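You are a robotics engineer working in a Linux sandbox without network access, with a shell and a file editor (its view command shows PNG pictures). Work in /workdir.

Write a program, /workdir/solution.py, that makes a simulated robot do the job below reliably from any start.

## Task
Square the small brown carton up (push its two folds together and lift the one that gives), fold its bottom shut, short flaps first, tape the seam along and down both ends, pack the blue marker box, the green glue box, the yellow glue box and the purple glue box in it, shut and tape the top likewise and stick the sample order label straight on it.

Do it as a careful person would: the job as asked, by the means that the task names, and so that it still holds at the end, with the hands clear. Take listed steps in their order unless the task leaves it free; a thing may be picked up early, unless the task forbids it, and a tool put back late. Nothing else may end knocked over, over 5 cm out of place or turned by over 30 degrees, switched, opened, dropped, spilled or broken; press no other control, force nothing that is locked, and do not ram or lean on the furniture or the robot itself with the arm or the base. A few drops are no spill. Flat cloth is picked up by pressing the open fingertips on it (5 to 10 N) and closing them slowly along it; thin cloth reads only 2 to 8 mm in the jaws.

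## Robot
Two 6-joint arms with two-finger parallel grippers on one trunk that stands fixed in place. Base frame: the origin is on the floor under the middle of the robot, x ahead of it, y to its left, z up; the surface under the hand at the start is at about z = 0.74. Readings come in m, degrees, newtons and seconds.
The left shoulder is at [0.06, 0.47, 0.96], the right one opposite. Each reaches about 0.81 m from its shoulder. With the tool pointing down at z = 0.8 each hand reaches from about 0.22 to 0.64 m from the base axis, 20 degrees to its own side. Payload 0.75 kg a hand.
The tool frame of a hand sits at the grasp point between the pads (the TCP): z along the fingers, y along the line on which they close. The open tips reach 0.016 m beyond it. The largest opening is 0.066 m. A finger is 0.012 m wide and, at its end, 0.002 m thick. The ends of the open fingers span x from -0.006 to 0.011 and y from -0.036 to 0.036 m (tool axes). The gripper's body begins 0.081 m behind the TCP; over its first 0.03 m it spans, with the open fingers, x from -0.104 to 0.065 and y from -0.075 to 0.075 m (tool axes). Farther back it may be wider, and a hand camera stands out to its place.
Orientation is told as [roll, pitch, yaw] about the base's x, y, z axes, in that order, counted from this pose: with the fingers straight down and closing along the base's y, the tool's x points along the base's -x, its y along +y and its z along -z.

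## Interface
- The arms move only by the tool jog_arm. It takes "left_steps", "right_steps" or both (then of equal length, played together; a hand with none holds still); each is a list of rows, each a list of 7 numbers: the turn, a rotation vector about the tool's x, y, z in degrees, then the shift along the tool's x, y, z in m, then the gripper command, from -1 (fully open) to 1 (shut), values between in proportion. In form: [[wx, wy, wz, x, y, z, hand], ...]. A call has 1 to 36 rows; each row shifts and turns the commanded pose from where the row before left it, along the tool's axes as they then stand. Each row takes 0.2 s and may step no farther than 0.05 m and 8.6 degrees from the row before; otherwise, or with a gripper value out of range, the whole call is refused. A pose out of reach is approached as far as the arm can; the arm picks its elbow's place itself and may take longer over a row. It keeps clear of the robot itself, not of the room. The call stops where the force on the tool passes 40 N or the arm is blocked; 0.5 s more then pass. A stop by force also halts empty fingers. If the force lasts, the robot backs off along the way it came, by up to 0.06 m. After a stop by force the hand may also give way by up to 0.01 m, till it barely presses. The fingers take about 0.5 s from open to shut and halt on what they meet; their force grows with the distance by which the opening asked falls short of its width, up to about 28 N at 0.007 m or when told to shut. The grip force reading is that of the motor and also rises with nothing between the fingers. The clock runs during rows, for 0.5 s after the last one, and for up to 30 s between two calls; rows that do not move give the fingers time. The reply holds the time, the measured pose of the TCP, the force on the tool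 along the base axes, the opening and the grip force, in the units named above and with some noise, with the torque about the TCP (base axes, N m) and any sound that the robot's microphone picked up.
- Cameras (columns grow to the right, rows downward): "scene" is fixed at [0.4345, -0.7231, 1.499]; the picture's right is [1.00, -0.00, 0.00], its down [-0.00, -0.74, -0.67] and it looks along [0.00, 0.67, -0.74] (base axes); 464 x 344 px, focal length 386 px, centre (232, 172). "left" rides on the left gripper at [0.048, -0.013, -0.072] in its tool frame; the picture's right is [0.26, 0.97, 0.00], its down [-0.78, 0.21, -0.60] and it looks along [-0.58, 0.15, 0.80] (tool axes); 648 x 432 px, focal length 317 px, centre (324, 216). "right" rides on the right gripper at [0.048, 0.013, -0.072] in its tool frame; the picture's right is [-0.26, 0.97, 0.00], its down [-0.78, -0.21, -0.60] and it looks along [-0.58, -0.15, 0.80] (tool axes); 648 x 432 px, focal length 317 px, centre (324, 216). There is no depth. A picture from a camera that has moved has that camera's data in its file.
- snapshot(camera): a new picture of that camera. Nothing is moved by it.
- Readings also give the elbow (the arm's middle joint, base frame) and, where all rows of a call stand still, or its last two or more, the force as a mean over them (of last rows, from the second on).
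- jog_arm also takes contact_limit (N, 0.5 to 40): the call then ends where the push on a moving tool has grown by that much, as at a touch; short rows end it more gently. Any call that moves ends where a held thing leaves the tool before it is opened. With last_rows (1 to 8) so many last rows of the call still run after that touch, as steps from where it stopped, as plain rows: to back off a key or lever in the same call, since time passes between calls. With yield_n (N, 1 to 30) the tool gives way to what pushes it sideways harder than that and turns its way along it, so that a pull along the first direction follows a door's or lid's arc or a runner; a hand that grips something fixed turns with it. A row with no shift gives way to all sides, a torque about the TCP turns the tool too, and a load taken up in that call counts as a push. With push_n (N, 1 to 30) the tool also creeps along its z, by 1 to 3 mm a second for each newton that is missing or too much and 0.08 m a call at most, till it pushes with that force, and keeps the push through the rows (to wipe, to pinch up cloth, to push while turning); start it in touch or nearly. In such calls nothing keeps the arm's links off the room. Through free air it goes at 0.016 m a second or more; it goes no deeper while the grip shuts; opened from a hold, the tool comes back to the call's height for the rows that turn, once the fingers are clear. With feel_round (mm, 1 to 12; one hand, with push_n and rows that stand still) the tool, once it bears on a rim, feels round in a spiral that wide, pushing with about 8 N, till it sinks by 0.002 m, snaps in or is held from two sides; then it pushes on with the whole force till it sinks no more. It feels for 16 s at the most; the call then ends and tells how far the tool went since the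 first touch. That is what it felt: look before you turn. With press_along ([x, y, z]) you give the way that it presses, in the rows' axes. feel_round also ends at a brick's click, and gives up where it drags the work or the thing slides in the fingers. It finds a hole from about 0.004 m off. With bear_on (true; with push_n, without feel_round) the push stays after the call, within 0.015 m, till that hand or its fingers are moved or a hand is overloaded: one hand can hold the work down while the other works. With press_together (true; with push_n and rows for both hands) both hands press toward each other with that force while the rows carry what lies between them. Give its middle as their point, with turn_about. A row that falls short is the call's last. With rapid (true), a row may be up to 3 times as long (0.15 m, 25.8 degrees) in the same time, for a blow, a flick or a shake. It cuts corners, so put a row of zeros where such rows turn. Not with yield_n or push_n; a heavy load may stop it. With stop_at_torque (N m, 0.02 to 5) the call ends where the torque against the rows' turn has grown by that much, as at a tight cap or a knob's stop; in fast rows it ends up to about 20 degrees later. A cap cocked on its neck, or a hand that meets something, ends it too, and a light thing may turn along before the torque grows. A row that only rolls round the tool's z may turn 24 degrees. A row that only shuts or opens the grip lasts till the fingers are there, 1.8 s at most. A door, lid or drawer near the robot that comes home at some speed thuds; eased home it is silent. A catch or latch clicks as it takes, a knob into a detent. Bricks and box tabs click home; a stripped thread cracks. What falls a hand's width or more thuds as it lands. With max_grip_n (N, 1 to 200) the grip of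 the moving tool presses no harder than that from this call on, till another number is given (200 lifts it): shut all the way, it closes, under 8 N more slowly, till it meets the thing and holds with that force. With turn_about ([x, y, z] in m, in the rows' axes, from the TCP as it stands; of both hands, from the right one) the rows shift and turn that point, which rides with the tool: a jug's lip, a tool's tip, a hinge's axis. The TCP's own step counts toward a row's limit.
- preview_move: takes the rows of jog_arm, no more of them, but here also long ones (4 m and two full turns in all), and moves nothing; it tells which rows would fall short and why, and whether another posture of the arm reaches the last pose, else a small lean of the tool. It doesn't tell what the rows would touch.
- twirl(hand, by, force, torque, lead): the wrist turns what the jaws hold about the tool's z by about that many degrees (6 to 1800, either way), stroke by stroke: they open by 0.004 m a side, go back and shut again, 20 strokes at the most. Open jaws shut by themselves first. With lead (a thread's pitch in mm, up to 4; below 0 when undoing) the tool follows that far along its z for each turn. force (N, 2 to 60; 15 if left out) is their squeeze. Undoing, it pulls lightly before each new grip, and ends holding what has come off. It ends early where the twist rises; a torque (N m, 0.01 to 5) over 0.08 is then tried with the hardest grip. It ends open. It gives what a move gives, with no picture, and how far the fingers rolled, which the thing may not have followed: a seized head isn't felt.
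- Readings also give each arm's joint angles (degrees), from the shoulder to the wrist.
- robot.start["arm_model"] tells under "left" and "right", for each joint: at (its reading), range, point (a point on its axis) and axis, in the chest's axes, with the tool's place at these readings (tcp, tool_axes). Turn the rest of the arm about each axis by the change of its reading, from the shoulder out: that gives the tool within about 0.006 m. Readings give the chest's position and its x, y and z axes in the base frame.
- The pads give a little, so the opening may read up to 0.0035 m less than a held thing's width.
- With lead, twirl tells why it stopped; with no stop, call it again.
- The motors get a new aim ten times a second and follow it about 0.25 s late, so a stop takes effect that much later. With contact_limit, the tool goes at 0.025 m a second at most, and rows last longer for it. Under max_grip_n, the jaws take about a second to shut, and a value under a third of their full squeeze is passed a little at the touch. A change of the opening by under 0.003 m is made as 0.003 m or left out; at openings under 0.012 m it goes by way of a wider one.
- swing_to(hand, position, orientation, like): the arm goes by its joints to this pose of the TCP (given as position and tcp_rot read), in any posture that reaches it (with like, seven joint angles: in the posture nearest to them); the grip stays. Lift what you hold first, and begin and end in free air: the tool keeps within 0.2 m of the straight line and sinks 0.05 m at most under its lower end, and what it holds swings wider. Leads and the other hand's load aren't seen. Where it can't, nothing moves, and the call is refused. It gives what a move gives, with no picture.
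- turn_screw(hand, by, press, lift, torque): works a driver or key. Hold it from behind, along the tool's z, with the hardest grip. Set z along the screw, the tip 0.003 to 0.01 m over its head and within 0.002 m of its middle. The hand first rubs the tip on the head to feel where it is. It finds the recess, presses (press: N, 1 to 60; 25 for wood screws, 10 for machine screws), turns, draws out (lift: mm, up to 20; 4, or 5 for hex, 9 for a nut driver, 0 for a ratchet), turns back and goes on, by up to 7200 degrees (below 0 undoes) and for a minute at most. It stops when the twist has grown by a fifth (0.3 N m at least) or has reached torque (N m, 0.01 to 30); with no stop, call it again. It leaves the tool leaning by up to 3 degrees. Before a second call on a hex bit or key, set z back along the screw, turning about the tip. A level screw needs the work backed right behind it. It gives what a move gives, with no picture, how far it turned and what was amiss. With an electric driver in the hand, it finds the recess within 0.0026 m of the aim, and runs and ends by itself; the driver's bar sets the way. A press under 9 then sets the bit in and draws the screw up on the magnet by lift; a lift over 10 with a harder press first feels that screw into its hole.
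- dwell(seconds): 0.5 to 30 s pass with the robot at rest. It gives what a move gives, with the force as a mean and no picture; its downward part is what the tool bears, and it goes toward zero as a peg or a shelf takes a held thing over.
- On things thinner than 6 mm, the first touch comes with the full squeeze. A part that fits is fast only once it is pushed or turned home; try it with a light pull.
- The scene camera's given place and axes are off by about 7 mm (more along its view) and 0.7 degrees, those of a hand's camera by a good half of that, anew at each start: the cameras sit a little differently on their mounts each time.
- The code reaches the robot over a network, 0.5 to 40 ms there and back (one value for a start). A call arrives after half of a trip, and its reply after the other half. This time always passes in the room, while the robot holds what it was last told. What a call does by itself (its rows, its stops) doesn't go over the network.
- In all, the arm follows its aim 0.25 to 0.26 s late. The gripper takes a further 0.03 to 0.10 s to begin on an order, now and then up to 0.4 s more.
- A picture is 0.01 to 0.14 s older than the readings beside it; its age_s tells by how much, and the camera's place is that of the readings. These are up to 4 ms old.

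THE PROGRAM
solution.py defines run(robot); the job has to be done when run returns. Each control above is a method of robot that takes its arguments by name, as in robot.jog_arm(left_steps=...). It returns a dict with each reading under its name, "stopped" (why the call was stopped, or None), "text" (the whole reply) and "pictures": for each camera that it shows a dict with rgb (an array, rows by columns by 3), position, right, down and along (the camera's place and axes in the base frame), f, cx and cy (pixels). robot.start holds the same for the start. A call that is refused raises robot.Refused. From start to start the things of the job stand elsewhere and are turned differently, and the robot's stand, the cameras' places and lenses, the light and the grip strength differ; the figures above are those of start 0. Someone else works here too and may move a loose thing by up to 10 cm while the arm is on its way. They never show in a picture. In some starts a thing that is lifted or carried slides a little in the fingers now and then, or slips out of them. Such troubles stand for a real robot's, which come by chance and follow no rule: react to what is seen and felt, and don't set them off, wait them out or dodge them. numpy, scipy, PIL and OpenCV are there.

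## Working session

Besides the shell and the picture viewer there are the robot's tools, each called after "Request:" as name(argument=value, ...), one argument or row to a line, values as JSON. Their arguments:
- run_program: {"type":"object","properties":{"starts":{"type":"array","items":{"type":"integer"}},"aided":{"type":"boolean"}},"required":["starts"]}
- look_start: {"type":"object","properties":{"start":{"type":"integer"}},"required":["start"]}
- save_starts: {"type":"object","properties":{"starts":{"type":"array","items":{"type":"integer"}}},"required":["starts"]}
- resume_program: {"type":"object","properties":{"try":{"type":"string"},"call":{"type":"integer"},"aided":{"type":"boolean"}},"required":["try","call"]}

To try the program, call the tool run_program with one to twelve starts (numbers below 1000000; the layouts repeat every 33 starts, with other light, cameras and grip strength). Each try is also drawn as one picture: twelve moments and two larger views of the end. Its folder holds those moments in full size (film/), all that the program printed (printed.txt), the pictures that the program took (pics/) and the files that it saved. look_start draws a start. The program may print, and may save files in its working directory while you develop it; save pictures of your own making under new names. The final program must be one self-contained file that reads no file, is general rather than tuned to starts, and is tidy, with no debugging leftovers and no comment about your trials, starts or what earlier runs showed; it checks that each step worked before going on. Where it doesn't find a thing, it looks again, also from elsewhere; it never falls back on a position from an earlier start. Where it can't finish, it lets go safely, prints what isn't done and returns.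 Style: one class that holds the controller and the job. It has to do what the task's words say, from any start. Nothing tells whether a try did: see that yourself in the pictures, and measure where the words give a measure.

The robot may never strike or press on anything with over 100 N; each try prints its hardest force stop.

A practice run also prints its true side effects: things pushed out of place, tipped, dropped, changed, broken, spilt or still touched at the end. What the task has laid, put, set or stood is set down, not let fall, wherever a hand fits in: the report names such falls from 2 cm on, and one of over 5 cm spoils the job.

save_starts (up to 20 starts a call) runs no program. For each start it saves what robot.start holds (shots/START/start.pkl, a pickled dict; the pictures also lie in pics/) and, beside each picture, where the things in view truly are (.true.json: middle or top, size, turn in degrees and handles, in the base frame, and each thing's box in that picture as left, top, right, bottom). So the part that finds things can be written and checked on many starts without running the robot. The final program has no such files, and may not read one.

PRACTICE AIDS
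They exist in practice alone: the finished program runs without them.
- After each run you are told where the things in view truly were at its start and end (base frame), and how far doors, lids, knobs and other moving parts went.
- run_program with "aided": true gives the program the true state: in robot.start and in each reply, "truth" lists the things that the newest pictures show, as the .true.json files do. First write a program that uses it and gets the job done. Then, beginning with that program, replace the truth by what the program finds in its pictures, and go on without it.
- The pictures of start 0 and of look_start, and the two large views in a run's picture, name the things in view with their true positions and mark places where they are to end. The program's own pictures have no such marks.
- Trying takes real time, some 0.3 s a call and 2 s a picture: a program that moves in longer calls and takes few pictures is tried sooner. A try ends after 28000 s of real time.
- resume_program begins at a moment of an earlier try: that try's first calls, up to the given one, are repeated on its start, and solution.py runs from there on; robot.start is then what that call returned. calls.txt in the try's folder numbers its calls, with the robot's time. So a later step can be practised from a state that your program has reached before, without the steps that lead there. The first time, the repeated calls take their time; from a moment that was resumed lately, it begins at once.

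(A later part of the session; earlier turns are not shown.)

```bash
cd /workdir && cat src/06_solid.py src/07_calibration.py src/08_vision.py
```

```text
# ---- Solids


def cuboid(T, size, centre=(0, 0, 0)):
    return carry(T, CUBE * size + centre)


def block(low, high):
    return np.where(CUBE < 0, low, high)


def beads(corners, spacing=.03):
    """Points that fill a cuboid."""
    edges = corners[[4, 2, 1]] - corners[0]
    return corners[0] + np.array(list(product(*(np.linspace(0, 1, int(n) + 2) for n in norm(edges) / spacing)))) @ edges


def distance(points, cuboids):
    """From each point to the nearest of the cuboids."""
    cuboids = np.asarray(cuboids)
    edges = cuboids[:, [4, 2, 1]] - cuboids[:, :1]
    axes, middles = unit(edges), cuboids.mean(1)[:, None]
    out = np.abs(points @ axes.reshape(-1, 3).T - np.sum(axes * middles, -1).ravel()) - norm(edges).ravel() / 2
    return norm(np.maximum(out, 0).reshape(*points.shape[:-1], -1, 3)).min(-1)


def spheres(arm, q, gap=OPEN, held=np.zeros((0, 3))):
    """Centres and radii of spheres that fill what the hand holds, the hand and, as the last eight, the arm."""
    T, _, origins = chain(arm, q)
    shoulder, elbow, wrist = (origins[..., k, None, :] for k in (1, 2, 3))
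    share = np.array([[.0], [.25], [.5], [.72]])
    own = np.vstack([held, HAND_SPHERES[:, :3] + HAND_SPHERES[:, 4:] * gap / 2 * Y])
    return (np.concatenate([carry(T, own), shoulder + share * (elbow - shoulder), elbow + share * (wrist - elbow)], -2),
            np.r_[np.zeros(len(held)), HAND_SPHERES[:, 3], [.045] * 4, [.035] * 4])


def between(a, b):
    """The least distance between two sets of spheres."""
    squares = norm(a[0])[..., None] ** 2 + norm(b[0])[..., None, :] ** 2 - 2 * a[0] @ b[0].swapaxes(-1, -2)
    return (np.sqrt(np.abs(squares)) - a[1][:, None] - b[1]).min((-1, -2))


def disc(T, radius, thickness, centre):
    return [cuboid(T @ pose(centre, rz(a)), (2 * radius, 2 * radius * np.tan(np.pi / 16), thickness))
            for a in np.arange(0, 180, 22.5)]


# ---- The shapes of the things: for each colour, the corners of some cuboids. Their figures begin with x, y and yaw.


def box_shape(colour, size, figures):
    return {colour: [cuboid(flat_pose(*figures), size, size[2] / 2 * Z)]}


def label_shape(figures):
    return {'white': [cuboid(flat_pose(*figures, FEEDER_TOP), LABEL)]}


def leaflet_shape(figures):
    return {'white': [cuboid(flat_pose(*figures) @ pose(.1325 * Z, ry(35)), (.004, .42, .32))]}


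def gun_pose(figures):
    return flat_pose(*figures, TABLE + .029)


def gun_parts(T):
    return {'orange': disc(T, .0545, .048, (.039, .0075, 0)),
            'blue': [cuboid(T, (.118, .024, .03), (-.094, -.017, 0))] + disc(T, .037, .001, (.039, .0075, .025))}


def carton_pose(stance, figures):
    """The middle of the carton's tube, with x along its length and z toward the end that is to be shut."""
    x, y, yaw, shear = figures[:4]
    if stance == 'lying':
        return flat_pose(x, y, yaw, TABLE + BOARD + WIDTH / 2 * sin(shear) + .003 * cos(shear) ** 2) @ pose(R=rx(90))
    return flat_pose(x, y, yaw, TABLE + HEIGHT / 2 + (LONG_FLAP if stance == 'upended' else BOARD / 2))


def carton_shape(stance, figures):
    """After the angle between its walls come those of the flaps at -y, +x, +y and -x, counted inward."""
    T, side = carton_pose(stance, figures), WIDTH * rz(figures[3]) @ X
    corners, parts = [a * LENGTH * X + b * side for a, b in ((-.5, -.5), (.5, -.5), (.5, .5), (-.5, .5))], []
    for k, angle in enumerate(figures[4:]):
        a, b = corners[k], corners[(k + 1) % 4]
        wall = T @ pose((a + b) / 2, frame(Z, b - a))
        flap, hinge = (SHORT_FLAP, HEIGHT / 2 - BOARD) if k % 2 else (LONG_FLAP, HEIGHT / 2)
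        below = 0 if stance == 'upright' else flap + hinge - HEIGHT / 2
        parts += [cuboid(wall, (norm(b - a) + BOARD, BOARD, HEIGHT + below), (0, -BOARD / 2, -below / 2)),
                  cuboid(wall @ pose((0, -BOARD / 2, hinge), rx(-angle)), (norm(b - a) - BOARD, BOARD, flap), flap / 2 * Z)]
    return {'brown': parts}


# ---- Calibration


def features(view):
    grey = cv2.cvtColor(view.rgb, cv2.COLOR_RGB2GRAY)
    points, keys = cv2.SIFT_create(1500, contrastThreshold=.015, enable_precise_upscale=True).detectAndCompute(grey, None)
    if len(points) < 12:
        return np.ones((2, 3)), np.zeros((2, 128))
    rays = np.c_[(np.array([p.pt for p in points]) - view.centre) / view.f, np.ones(len(points))]
    return rays, np.sqrt(keys / keys.sum(1, keepdims=True))


def shared_points(views):
    """Pairs of views, and the rays along which both see the same point."""
    found, pairs, rays = [features(view) for view in views], [], []
    for i, j in combinations(range(len(views)), 2):
        (a, b), (A, B) = (found[i][0], found[j][0]), (views[i].pose, views[j].pose)
        alike = found[i][1] @ found[j][1].T
        best, (second, top) = alike.argmax(1), np.partition(alike, -2)[:, -2:].T
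        skew = np.cross(unit(a @ A[:3, :3].T), unit(b[best] @ B[:3, :3].T)) @ unit(A[:3, 3] - B[:3, 3])
        k = np.flatnonzero((alike.argmax(0)[best] == np.arange(len(a))) & (1 - top < .6 * (1 - second))
                           & (np.abs(skew) < .2) & (norm(a - b[best]) > .02))
        if len(k) >= 12:
            good = cv2.findEssentialMat(a[k, :2], b[best[k], :2], np.eye(3), cv2.USAC_ACCURATE, .999, .003)[1]
            if good is not None and good.sum() >= 10:
                k = k[good.ravel() > 0][:200]
                pairs += [(i, j)] * len(k)
                rays += list(unit(np.stack([a[k], b[best[k]]], 1)))
    return np.array(pairs), np.array(rays)


def camera_pose(view, arm):
    return forward(arm, view.q) @ view.mount @ arm.lens


def calibration(views):
    """Models of both arms under which the views agree with each other, or None."""
    def arms(x):
        return {h: arm_model(h, errors) for h, errors in zip(HANDS, x.reshape(2, -1) * SPREAD)}

    def misses(x):
        arm = arms(x)
        T = np.array([camera_pose(view, arm[view.hand]) for view in views])[pairs]
        d = np.einsum('nkij,nkj->nki', T[..., :3, :3], rays)
        normals = np.cross(unit(T[:, :1, :3, 3] - T[:, 1:, :3, 3]), d)
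        return views[0].f * np.sum(normals[:, 0] * d[:, 1], 1) / norm(normals.reshape(-1, 6))

    pairs, rays = shared_points(views)
    if len(pairs) < 500:
        return None
    x, prior = np.zeros(2 * len(SPREAD)), np.eye(2 * len(SPREAD))
    for scale in np.r_[np.geomspace(30, .5, 12), [.5] * 4]:
        miss = misses(x)
        weight = .5 / np.hypot(scale, miss)
        J = np.array([misses(x + e) - misses(x - e) for e in prior / 1000]).T * 500 * weight[:, None]
        x = x - np.linalg.solve(J.T @ J + prior, J.T @ (miss * weight) + x)
    return arms(x) if np.median(np.abs(miss)) < .6 else None


# ---- Finding shapes in pictures


def white_balance(views):
    pixels = np.vstack([view.rgb[::4, ::4].reshape(-1, 3) for view in views]).astype(float)
    pale = pixels[(pixels.min(1) > 130) & (pixels.max(1) < 245) & (pixels.min(1) > .8 * pixels.max(1))]
    return np.median(pale / pale.mean(1, keepdims=True), axis=0) if len(pale) > 100 else np.ones(3)


def odds(view, colour):
    """A map that is 1 where the picture has the colour, -1 where it has another and 0 where it is grey."""
    def over(value, least, width):
        return np.clip((value - least) / width + .5, 0, 1)

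    if colour not in view.odds:
        rgb = cv2.GaussianBlur((view.rgb / 255 / view.white).astype(np.float32), (0, 0), .6)
        hue, saturation, value = cv2.split(cv2.cvtColor(rgb, cv2.COLOR_RGB2HSV))
        saturation = saturation * value / (value + .03)
        if colour == 'white':
            view.odds[colour] = 2 * over(-saturation, -.14, .06) * over(value, .55, .2) - 1
        else:
            low, high, least = COLOURS[colour]
            has = over(hue, low, 5) * over(-hue, -high, 5) * over(saturation, least, .1)
            if colour == 'blue':
                has = has * over(saturation * (hue - 180) / 60, .245, .06)
            known = np.maximum(over(saturation, .14, .06), over(value, .65, .1) * (colour == 'brown'))
            view.odds[colour] = has - (1 - has) * known
    return view.odds[colour]


def project(view, points):
    """Column, row and depth."""
    p = carry(inverse(view.pose), points)
    depth = np.maximum(p[..., 2:], .015)
    return np.concatenate([p[..., :2] / depth * view.f + view.centre, depth], -1)


def sample(image, pixels):
    return cv2.remap(image, pixels[..., :2].astype(np.float32), None, cv2.INTER_LINEAR)


def overhead(views, colour, z):
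    """The odds of a colour on a level plane, as the views that look down on it have them."""
    points = np.dstack([GRID, np.full(GRID.shape[:2], z)])
    total, weight = 0., .3
    for view in views:
        seen = sample(odds(view, colour), project(view, points)) * np.clip(unit(view.pose[:3, 3] - points)[..., 2], 0, 1) ** 3
        total, weight = total + seen, weight + np.abs(seen)
    return total / weight


def search(views, shape, figures, yaws, allowed):
    """The most likely figures of a shape that may be anywhere on the allowed part of the grid."""
    def score(yaw):
        total = 0
        for colour, parts in shape(np.r_[0, 0, yaw, figures[3:]]).items():
            size = int(np.abs(np.array(parts)[..., :2]).max() / CELL) + 5
            inside = np.zeros((2 * size + 1,) * 2, np.uint8)
            for corners in [np.vstack(parts)] if colour == 'brown' else parts:
                cv2.fillConvexPoly(inside, cv2.convexHull(np.int32(corners[:, 1::-1] / CELL + size + .5)), 1)
            rim = cv2.dilate(inside, np.ones((7, 7))) - inside
            total = total + cv2.filter2D(maps[colour], -1, inside / inside.sum() - rim / rim.sum())
        return np.where(allowed, total, -9)

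    maps = {colour: overhead(views, colour, np.mean(parts, axis=(0, 1))[2]) for colour, parts in shape(figures).items()}
    scores = np.array([score(yaw) for yaw in yaws])
    k, i, j = np.unravel_index(scores.argmax(), scores.shape)
    return np.r_[GRID[i, j], yaws[k], figures[3:]]


def outline(pixels, size):
    """Points on the outline of projected cuboids, as weights on their corners, and its outward normals there."""
    flat, mask, pieces = pixels.reshape(-1, 3)[:, :2], np.zeros(size, np.uint8), []
    for k, corners in enumerate(np.clip(pixels[..., :2], -3e4, 3e4)):
        a = cv2.convexHull(corners.astype(np.float32), returnPoints=False).ravel()
        cv2.fillConvexPoly(mask, np.int32(corners[a] * 16), 255, shift=4)
        pieces.append(np.c_[a, np.roll(a, -1)] + 8 * k)
    a, b = np.vstack(pieces).T
    counts = np.minimum(norm(flat[b] - flat[a]) / 5 + .7, 200).astype(int)
    share = (np.arange(counts.sum()) - np.repeat(np.cumsum(counts) - counts, counts) + .5) / np.repeat(counts, counts)
    a, b = np.repeat(a, counts), np.repeat(b, counts)
    weights = np.eye(len(flat))[a] * (1 - share[:, None]) + np.eye(len(flat))[b] * share[:, None]
    points, normals = weights @ flat, unit(flat[b] - flat[a])[:, ::-1] * [1, -1]
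    keep = ((points > 3) & (points < np.array(size[::-1]) - 4)).all(1)
    keep[keep] = mask[tuple(np.int32(points[keep] + 2 * normals[keep] + .5).T[::-1])] == 0
    return weights[keep], normals[keep]


def fit(views, shape, figures, spread, reach=.03):
    """Figures under which a shape's outline lies on the edges of its colours, the share of it that does, and how much."""
    prior, figures, steps = figures, np.array(figures, float), np.arange(-13, 14)
    for reach in np.r_[np.geomspace(reach, .005, 7), .005, .005]:
        shapes = [shape(figures + e) for e in np.vstack([0 * figures, np.diag(spread) / 100])]
        H, g = np.eye(len(figures)), (prior - figures) / spread
        right = wrong = 0
        for view, colour in product(views, shapes[0]):
            pixels = project(view, np.array([s[colour] for s in shapes]))
            weights, normals = outline(pixels[0], view.rgb.shape[:2])
            if not len(weights):
                continue
            pixels = weights @ pixels.reshape(len(shapes), -1, 3)
            points, scale = pixels[0, :, :2], 1 / (weights @ (view.f / project(view, np.vstack(shapes[0][colour]))[:, 2]))
            pitch = np.maximum(1, reach / scale / 10)
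            profile = sample(odds(view, colour), points[:, None] + (pitch[:, None] * steps)[..., None] * normals[:, None])
            windows = np.lib.stride_tricks.sliding_window_view(profile, 7, axis=1)
            inner, outer = windows[..., :3].mean(-1), -windows[..., 4:].mean(-1)
            best = np.arange(len(points)), (np.minimum(np.minimum(inner, outer), .8) - .02 * np.abs(steps[3:-3])).argmax(1)
            miss = (steps[3:-3][best[1]] + windows[best][:, 2:5].sum(1) / 2) * pitch * scale
            edge, noise = np.minimum(inner, outer)[best] > .4, .0007 + scale
            weight = edge / (noise ** 2 + reach ** 2 / 16 + miss ** 2) / 6
            J = np.sum((pixels[1:, :, :2] - points) * normals, -1) * scale * 100
            H, g = H + J * weight @ J.T, g + J @ (weight * miss)
            on = edge & (np.abs(miss) < .001 + 1.5 * noise)
            right, wrong = right + on.sum(), wrong + np.sum(~on & ((inner[:, 8] < -.5) | (outer[:, 12] < -.5)))
        figures = figures + np.linalg.solve(H, g) * spread
    return SimpleNamespace(figures=figures, share=right / (right + wrong + 1), count=right,
                           doubt=np.sqrt(np.diag(np.linalg.inv(H))) * spread)
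```

```bash
cd /workdir && cat src/10_motion.py src/20_plan.py src/30_see.py dev.py
```

```text
class Packer:
    """The controller and the job."""

    def __init__(self, robot):
        self.robot = robot
        self.reply = robot.start
        self.nominal = {h: arm_model(h) for h in HANDS}
        self.arm = dict(self.nominal)
        self.aim = {h: self.read(h) for h in HANDS}
        self.goal = {h: self.joints(h) for h in HANDS}
        self.lead = {h: np.zeros(6) for h in HANDS}
        self.trim = {h: np.zeros(6) for h in HANDS}
        self.gap = {h: OPEN for h in HANDS}
        self.load = {h: (0., np.zeros(3)) for h in HANDS}
        self.push = {h: np.zeros(3) for h in HANDS}
        self.point = {h: TIP * Z for h in HANDS}
        self.held = {h: np.zeros((0, 3)) for h in HANDS}
        self.world = {'table': [block([-1, -2, 0], [2, 2, TABLE])], 'stand': [block([-1, -1, 0], [.2, 1, .83])],
                      'beside': [block([0, .7, 0], [2, 2, .9])], 'leaflet': [block([.62, -.4, 0], [2, .4, 1.02])]}
        self.random = np.random.default_rng(0)

    # ---- Readings and motion

    def call(self, name, **arguments):
        reply = getattr(self.robot, name)(**arguments)
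        if 'left_position' in reply:
            self.reply = reply
        return reply

    def read(self, hand):
        R = Rotation.from_euler('xyz', self.reply[hand + '_tcp_rot'], degrees=True).as_matrix() @ TOOL_DOWN
        return pose(self.reply[hand + '_position'], R)

    def joints(self, hand):
        return np.delete(self.reply[hand + '_joint angles'], 2)

    def tool(self, hand):
        """Where the tool truly is."""
        q = self.joints(hand)
        return forward(self.arm[hand], q) @ inverse(forward(self.nominal[hand], q)) @ self.read(hand)

    def target(self, hand):
        return forward(self.arm[hand], self.goal[hand])

    def force(self, hand):
        return np.array(self.reply[hand + '_ft_force'])

    def opening(self, hand):
        return self.reply[hand + '_finger_gap']

    def command(self, hand):
        """The pose to ask for so that the arm gets to its goal despite friction, sag and load."""
        T, axes, origins = chain(self.arm[hand], self.goal[hand])
        mass, centre = self.load[hand]
        own, held, pushing = (np.sum(axes * np.cross(point - origins, force), axis=1) for point, force in (
            (origins[3] + .08 * T[:3, 2], 9.81 * Z), (carry(T, centre), 9.81 * mass * Z),
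            (carry(T, self.point[hand]), self.push[hand])))
        q = self.goal[hand] + FRICTION * self.lead[hand] + self.trim[hand]
        return forward(self.nominal[hand], np.clip(q + SAG * own + GIVE * (held + pushing), JOINT_MIN + .1, JOINT_MAX - .1))

    def play(self, paths, hold=1, gaps=None, pushes=None, **options):
        """Follow lists of joint angles, one for each row. Returns why the robot stopped, or None."""
        count = max(len(p) for p in paths.values()) + hold
        gaps = {h: (self.gap[h], (gaps or {}).get(h, self.gap[h])) for h in paths}
        pushes = {h: (self.push[h], (pushes or {}).get(h, self.push[h])) for h in paths}
        for first in range(0, count, 36):
            steps = {}
            for hand, path in paths.items():
                rows = steps[hand + '_steps'] = []
                for k in range(first, min(first + 36, count)):
                    q = path[min(k, len(path) - 1)]
                    step, self.goal[hand] = q - self.goal[hand], q
                    share = min(1, (k + 1) / len(path))
                    self.gap[hand], self.push[hand] = (a + share * (b - a) for a, b in (gaps[hand], pushes[hand]))
                    self.lead[hand] = np.clip(self.lead[hand] + step / .06, -1, 1)
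                    self.trim[hand] = self.trim[hand] * np.exp(-np.abs(step).max() / 15)
                    aim = self.command(hand)
                    far, turn = apart(self.aim[hand], aim)
                    aim = blend(self.aim[hand], aim, 1 / max(1, far / .0495, turn / 8.5))
                    row, self.aim[hand] = inverse(self.aim[hand]) @ aim, aim
                    rows.append([*rotvec(row[:3, :3]).tolist(), *row[:3, 3].tolist(), 1 - 2 * self.gap[hand] / OPEN])
            stopped = self.call('jog_arm', **steps, **options)['stopped']
            if stopped:
                for hand in paths:
                    self.adopt(hand)
                return stopped
        return None

    def adopt(self, hand):
        self.goal[hand], self.lead[hand], self.trim[hand] = self.joints(hand), np.zeros(6), np.zeros(6)
        self.push[hand] = np.zeros(3)
        self.aim[hand] = self.command(hand)

    def move(self, ways, speed=.12, turn=30., **options):
        """Take the tools along straight lines through their poses, in step with each other."""
        ways = {h: [self.target(h)] + (way if isinstance(way, list) else [way]) for h, way in ways.items()}
        paths = {h: [self.goal[h]] for h in ways}
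        for leg in range(1, max(len(way) for way in ways.values())):
            ends = {h: (way[min(leg - 1, len(way) - 1)], way[min(leg, len(way) - 1)]) for h, way in ways.items()}
            seconds = max(max(far / speed, angle / turn) for far, angle in (apart(*e) for e in ends.values()))
            rows = max(1, int(np.ceil(seconds / .2 - 1e-6)))
            for hand, path in paths.items():
                for k in range(1, rows + 1):
                    q = nearest_posture(self.arm[hand], blend(*ends[hand], k / rows), path[-1])
                    if q is None or np.abs(q - path[-1]).max() > 40:
                        raise Trouble(f'the {hand} arm cannot follow its way')
                    path.append(q)
        return self.play({h: path[1:] for h, path in paths.items()}, **options)

    def sweep(self, ways, **options):
        """Take the arms through lists of joint angles."""
        paths = {}
        for hand, way in ways.items():
            paths[hand], start = [], self.goal[hand]
            for end in way:
                marks = [forward(self.arm[hand], q) for q in np.linspace(start, end, 9)]
                far, angle = np.max([apart(a, b) for a, b in zip(marks, marks[1:])], axis=0) * 8
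                rows = int(max(far / .04, angle / 7.5, np.abs(end - start).max() / 9)) + 1
                paths[hand] += list(np.linspace(start, end, rows + 1)[1:])
                start = end
        return self.play(paths, **options)

    def settle(self, hands, tolerance=.0015, tries=3):
        """In free air, take out what is left between the goal and the arm."""
        for _ in range(tries):
            off = [h for h in hands if apart(self.tool(h), self.target(h))[0] > tolerance]
            if not off:
                return
            for hand in off:
                q = nearest_posture(self.arm[hand], self.tool(hand), self.goal[hand])
                error = self.goal[hand] - (self.joints(hand) if q is None or abs(q[4]) < 15 else q)
                wrong = np.abs(error) > tolerance * np.array([45, 45, 60, 100, 100, 200])
                behind = np.sign(error) == np.sign(self.lead[hand])
                self.trim[hand] = self.trim[hand] + wrong * error * np.where(behind, 1, .5)
                self.lead[hand] = np.where(wrong, np.sign(error), self.lead[hand])
            self.play({h: [self.goal[h]] for h in off})

    def anchor(self, hand):
        """In free air, make the robot's commanded pose known again."""
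        aim = self.command(hand)
        angles = Rotation.from_matrix(aim[:3, :3] @ TOOL_DOWN).as_euler('xyz', degrees=True)
        like = np.insert(self.goal[hand], 2, 0)
        self.call('swing_to', hand=hand, position=aim[:3, 3].tolist(), orientation=angles.tolist(), like=like.tolist())
        self.aim[hand] = aim

    def grip(self, gaps, rows=4, **options):
        self.gap.update(gaps)
        return self.play({h: [self.goal[h]] for h in gaps}, hold=rows, **options)

    # ---- Planning

    def body(self, hand, q):
        return spheres(self.arm[hand], q, self.gap[hand], self.held[hand])

    def clearance(self, hand, q, skip=()):
        """How far the arm stays from itself and from the things in the room."""
        centres, radii = self.body(hand, q)
        things = [solid for name, solids in self.world.items() if name not in skip for solid in solids]
        own = between((centres[..., :-11, :], radii[:-11]), (centres[..., -8:, :], radii[-8:]))
        return np.minimum((distance(centres, things) - radii).min(-1), own)

    def spacing(self, q):
        """How far the two arms stay from the distance at which the robot would stop them."""
        return between(*(self.body(h, q[h]) for h in HANDS)) - .015

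    def route(self, hand, end, other):
        """Joint angles that lead to a posture past everything and the other arm, or None."""
        def room(q):
            return np.minimum(self.clearance(hand, q), self.spacing({hand: q, OTHER[hand]: other}))

        def free(a, b):
            q = np.linspace(a, b, int(np.abs(b - a).max() / 2) + 2)
            return (room(q) > np.minimum(.025, (at_ends + norm(q[:, None] - ends) / 2000).min(1) - .003)).all()

        arm, ends = self.arm[hand], np.array([self.goal[hand], end])
        at_ends = room(ends)
        if free(*ends):
            return [end]
        lifted = [nearest_posture(arm, shifted(T, far * way), q) for q, T in zip(ends, forward(arm, ends))
                  for far in (.04, .08, .14, .2) for way in (Z, -T[:3, 2], unit(Z - X + SIDE[hand] * Y))]
        share = np.clip(self.random.uniform(-.3, 1.3, (400, 1)), 0, 1)
        spread = self.random.normal(size=(400, 6)) * self.random.random((400, 1)) * [35, 25, 25, 40, 30, 40]
        nodes = np.clip(ends[0] + share * (ends[1] - ends[0]) + spread, JOINT_MIN + 4, JOINT_MAX - 4)
        nodes = np.vstack([nodes] + [q for q in lifted if q is not None])
        nodes = np.vstack([ends, nodes[room(nodes) > .03]])
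        cost = norm((nodes[:, None] - nodes) * [1.5, 1.5, 1.2, .7, .7, .5]) ** 1.1 + 15
        for _ in range(600):
            after = csgraph.dijkstra(cost, indices=1, return_predecessors=True)[1]
            path = [0]
            while path[-1] >= 0:
                path.append(after[path[-1]])
            if path[-2] != 1:
                break
            legs = sorted(zip(path, path[1:-1]), key=min)
            blocked = next(((a, b) for a, b in legs if not free(nodes[a], nodes[b])), None)
            if not blocked:
                return list(nodes[path[1:-1]])
            cost[blocked] = cost[blocked[::-1]] = 0
        return None

    def travel(self, ends):
        """Bring one arm or both to these postures through free air."""
        ends = dict(ends)
        while ends:
            for hand in ends:
                fits = self.spacing({hand: ends[hand], OTHER[hand]: self.goal[OTHER[hand]]}) > 0
                way = fits and self.route(hand, ends[hand], self.goal[OTHER[hand]])
                if way:
                    break
            else:
                hand = next((OTHER[h] for h in ends if np.abs(self.goal[OTHER[h]] - REST).max() > 1), None)
                way = hand and self.route(hand, REST, self.goal[OTHER[hand]])
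                if not way:
                    raise Trouble('there is no free way for the arms')
            stopped = self.sweep({hand: way})
            if stopped:
                raise Trouble(f'the {hand} arm was stopped on its way: {stopped}')
            if np.abs(self.joints(hand) - way[-1]).max() > 15:
                self.anchor(hand)
            if hand in ends and way[-1] is not REST and np.allclose(way[-1], ends[hand]):
                del ends[hand]

    # ---- Seeing

    def picture(self, hand):
        shot = self.call('snapshot', camera=hand)['pictures'][hand]
        told = pose(shot['position'], np.column_stack([shot['right'], shot['down'], shot['along']]))
        q = self.joints(hand) - self.zero[hand]
        view = SimpleNamespace(hand=hand, q=q, mount=inverse(forward(hand, q)) @ told, rgb=np.ascontiguousarray(shot['rgb']),
                               f=shot['f'], centre=np.array([shot['cx'], shot['cy']]) - .5, odds={})
        view.pose = camera_pose(view, self.errors[hand])
        return view

    def calibrate(self):
        """Tour the table with both cameras and work out the arms' errors from what they see."""
        for hand in HANDS:
            self.anchor(hand)
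        self.travel({h: SURVEY[0] for h in HANDS})
        views = []
        for q in SURVEY:
            self.sweep({h: [q] for h in HANDS})
            views += [self.picture(h) for h in HANDS]
        errors, doubt = calibration(views)
        print(errors, doubt)
        self.errors, self.zero = errors, {h: errors[h][:6] for h in HANDS}
        for hand in HANDS:
            self.goal[hand] = self.goal[hand] + self.zero[hand]
        for view in views:
            view.pose = camera_pose(view, errors[view.hand])
        return views


import pickle
np.set_printoptions(precision=3,suppress=True,linewidth=200)
_out=open('out.txt','w')
def print(*a): _out.write(' '.join(str(x) for x in a)+'\n');_out.flush()
def I(v): return '('+','.join(str(int(round(x))) for x in v)+')'
def tool(d,a): return frame(d*sin(a)-Z*cos(a),-d*cos(a)-Z*sin(a))
def tips(p,R): return pose(np.asarray(p)-R[:,2]*TIP,R)
class Dev(Packer):
    def __init__(s,robot,state=None):
        s.n=0;s.log=[];s.pics=[];s.T={};s.tag=''
        Packer.__init__(s,robot)
        if state: s.__dict__.update(state)
        for t in robot.start.get('truth',[]): s.T[t['name']]=t
    def call(s,name,**a):
        r=Packer.call(s,name,**a);s.n+=1
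        for t in r.get('truth',[]): s.T[t['name']]=t
        rd={k:v for k,v in s.reply.items() if k not in('pictures','text')}
        s.log.append(dict(n=s.n,kind=name,aim=dict(s.aim),goal=dict(s.goal),lead=dict(s.lead),trim=dict(s.trim),r=rd,st=pickle.dumps({k:v for k,v in s.__dict__.items() if k not in('robot','reply','log','pics') and not k.startswith('big')})))
        if name=='snapshot':
            c=a['camera'];p=r['pictures'][c]
            cv2.imwrite(f'x{s.n:04d}_{c}_{s.tag}.png',p['rgb'][:,:,::-1])
            s.pics.append(dict(n=s.n,c=c,tag=s.tag,cam={k:v for k,v in p.items() if k!='rgb'},r=rd,truth=r.get('truth'),zero=dict(s.zero),mount=dict(getattr(s,'mount',{}))))
        if r.get('stopped'): print('STOP',s.n,r['stopped'][:200])
        extra=[l[:200] for l in r.get('text','').split('\n') if not l.startswith(('left_','right_','time','chest','truth','stopped','left joints','right joints','stops so far')) and l.strip() and (name!='snapshot' or 'heard' in l)]
        if extra and not r.get('stopped'): print(s.n,extra)
        return r
    def snap(s,*cams,tag=''):
        s.tag=tag
        for c in cams: s.call('snapshot',camera=c)
        s.tag=''
    def cstr(s):
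        o=''
        for t in sorted(s.reply.get('truth',[]),key=lambda t:t['name']):
            n=t['name']
            if n=='small brown carton': o=f"B{I(np.array(t['centre'])*1e3)} y{t['yaw']:.0f} t{t['tilt']} "+o
            elif 'now' in t and (abs(t['now'])>1.5) and 'back wall' not in n and 'right wall' not in n: o+=''.join(w[0] for w in n.split()[3:] if w!='flap').upper()+f"{t['now']:.0f} "
        return o
    def tell(s,tag='',hands=HANDS):
        o=f'[{s.n}] {tag} '
        for h in hands: o+=f"{h[0].upper()}{I(s.tool(h)[:3,3]*1e3)} e{I((s.tool(h)-s.target(h))[:3,3]*1e3)} F{I(s.force(h))} g{s.opening(h)*1e3:.0f}| "
        print(o+s.cstr())
    def part(s,n): return s.T['small brown carton '+n]
    def mark(s,name):
        st={k:v for k,v in s.__dict__.items() if k not in('robot','reply','log','pics')}
        pickle.dump(st,open(f'state_{name}.pkl','wb'));print('MARK',name,s.n)
    def goto(s,ways,**o):
        return s.sweep({h:[nearest_posture(h,T,s.goal[h]) for T in (w if isinstance(w,list) else [w])] for h,w in ways.items()},**o)
    def gop(s,ways,sg=1,**o):
        return s.sweep({h:[[q for q in postures(h,T) if q[4]*sg>0][0] for T in (w if isinstance(w,list) else [w])] for h,w in ways.items()},**o)
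def run(robot):
    c=Dev(robot,STATE)
    try: job(c)
    except Exception:
        import traceback;print(traceback.format_exc()[-900:])
    finally: pickle.dump((c.log,c.pics),open('log.pkl','wb'))
```

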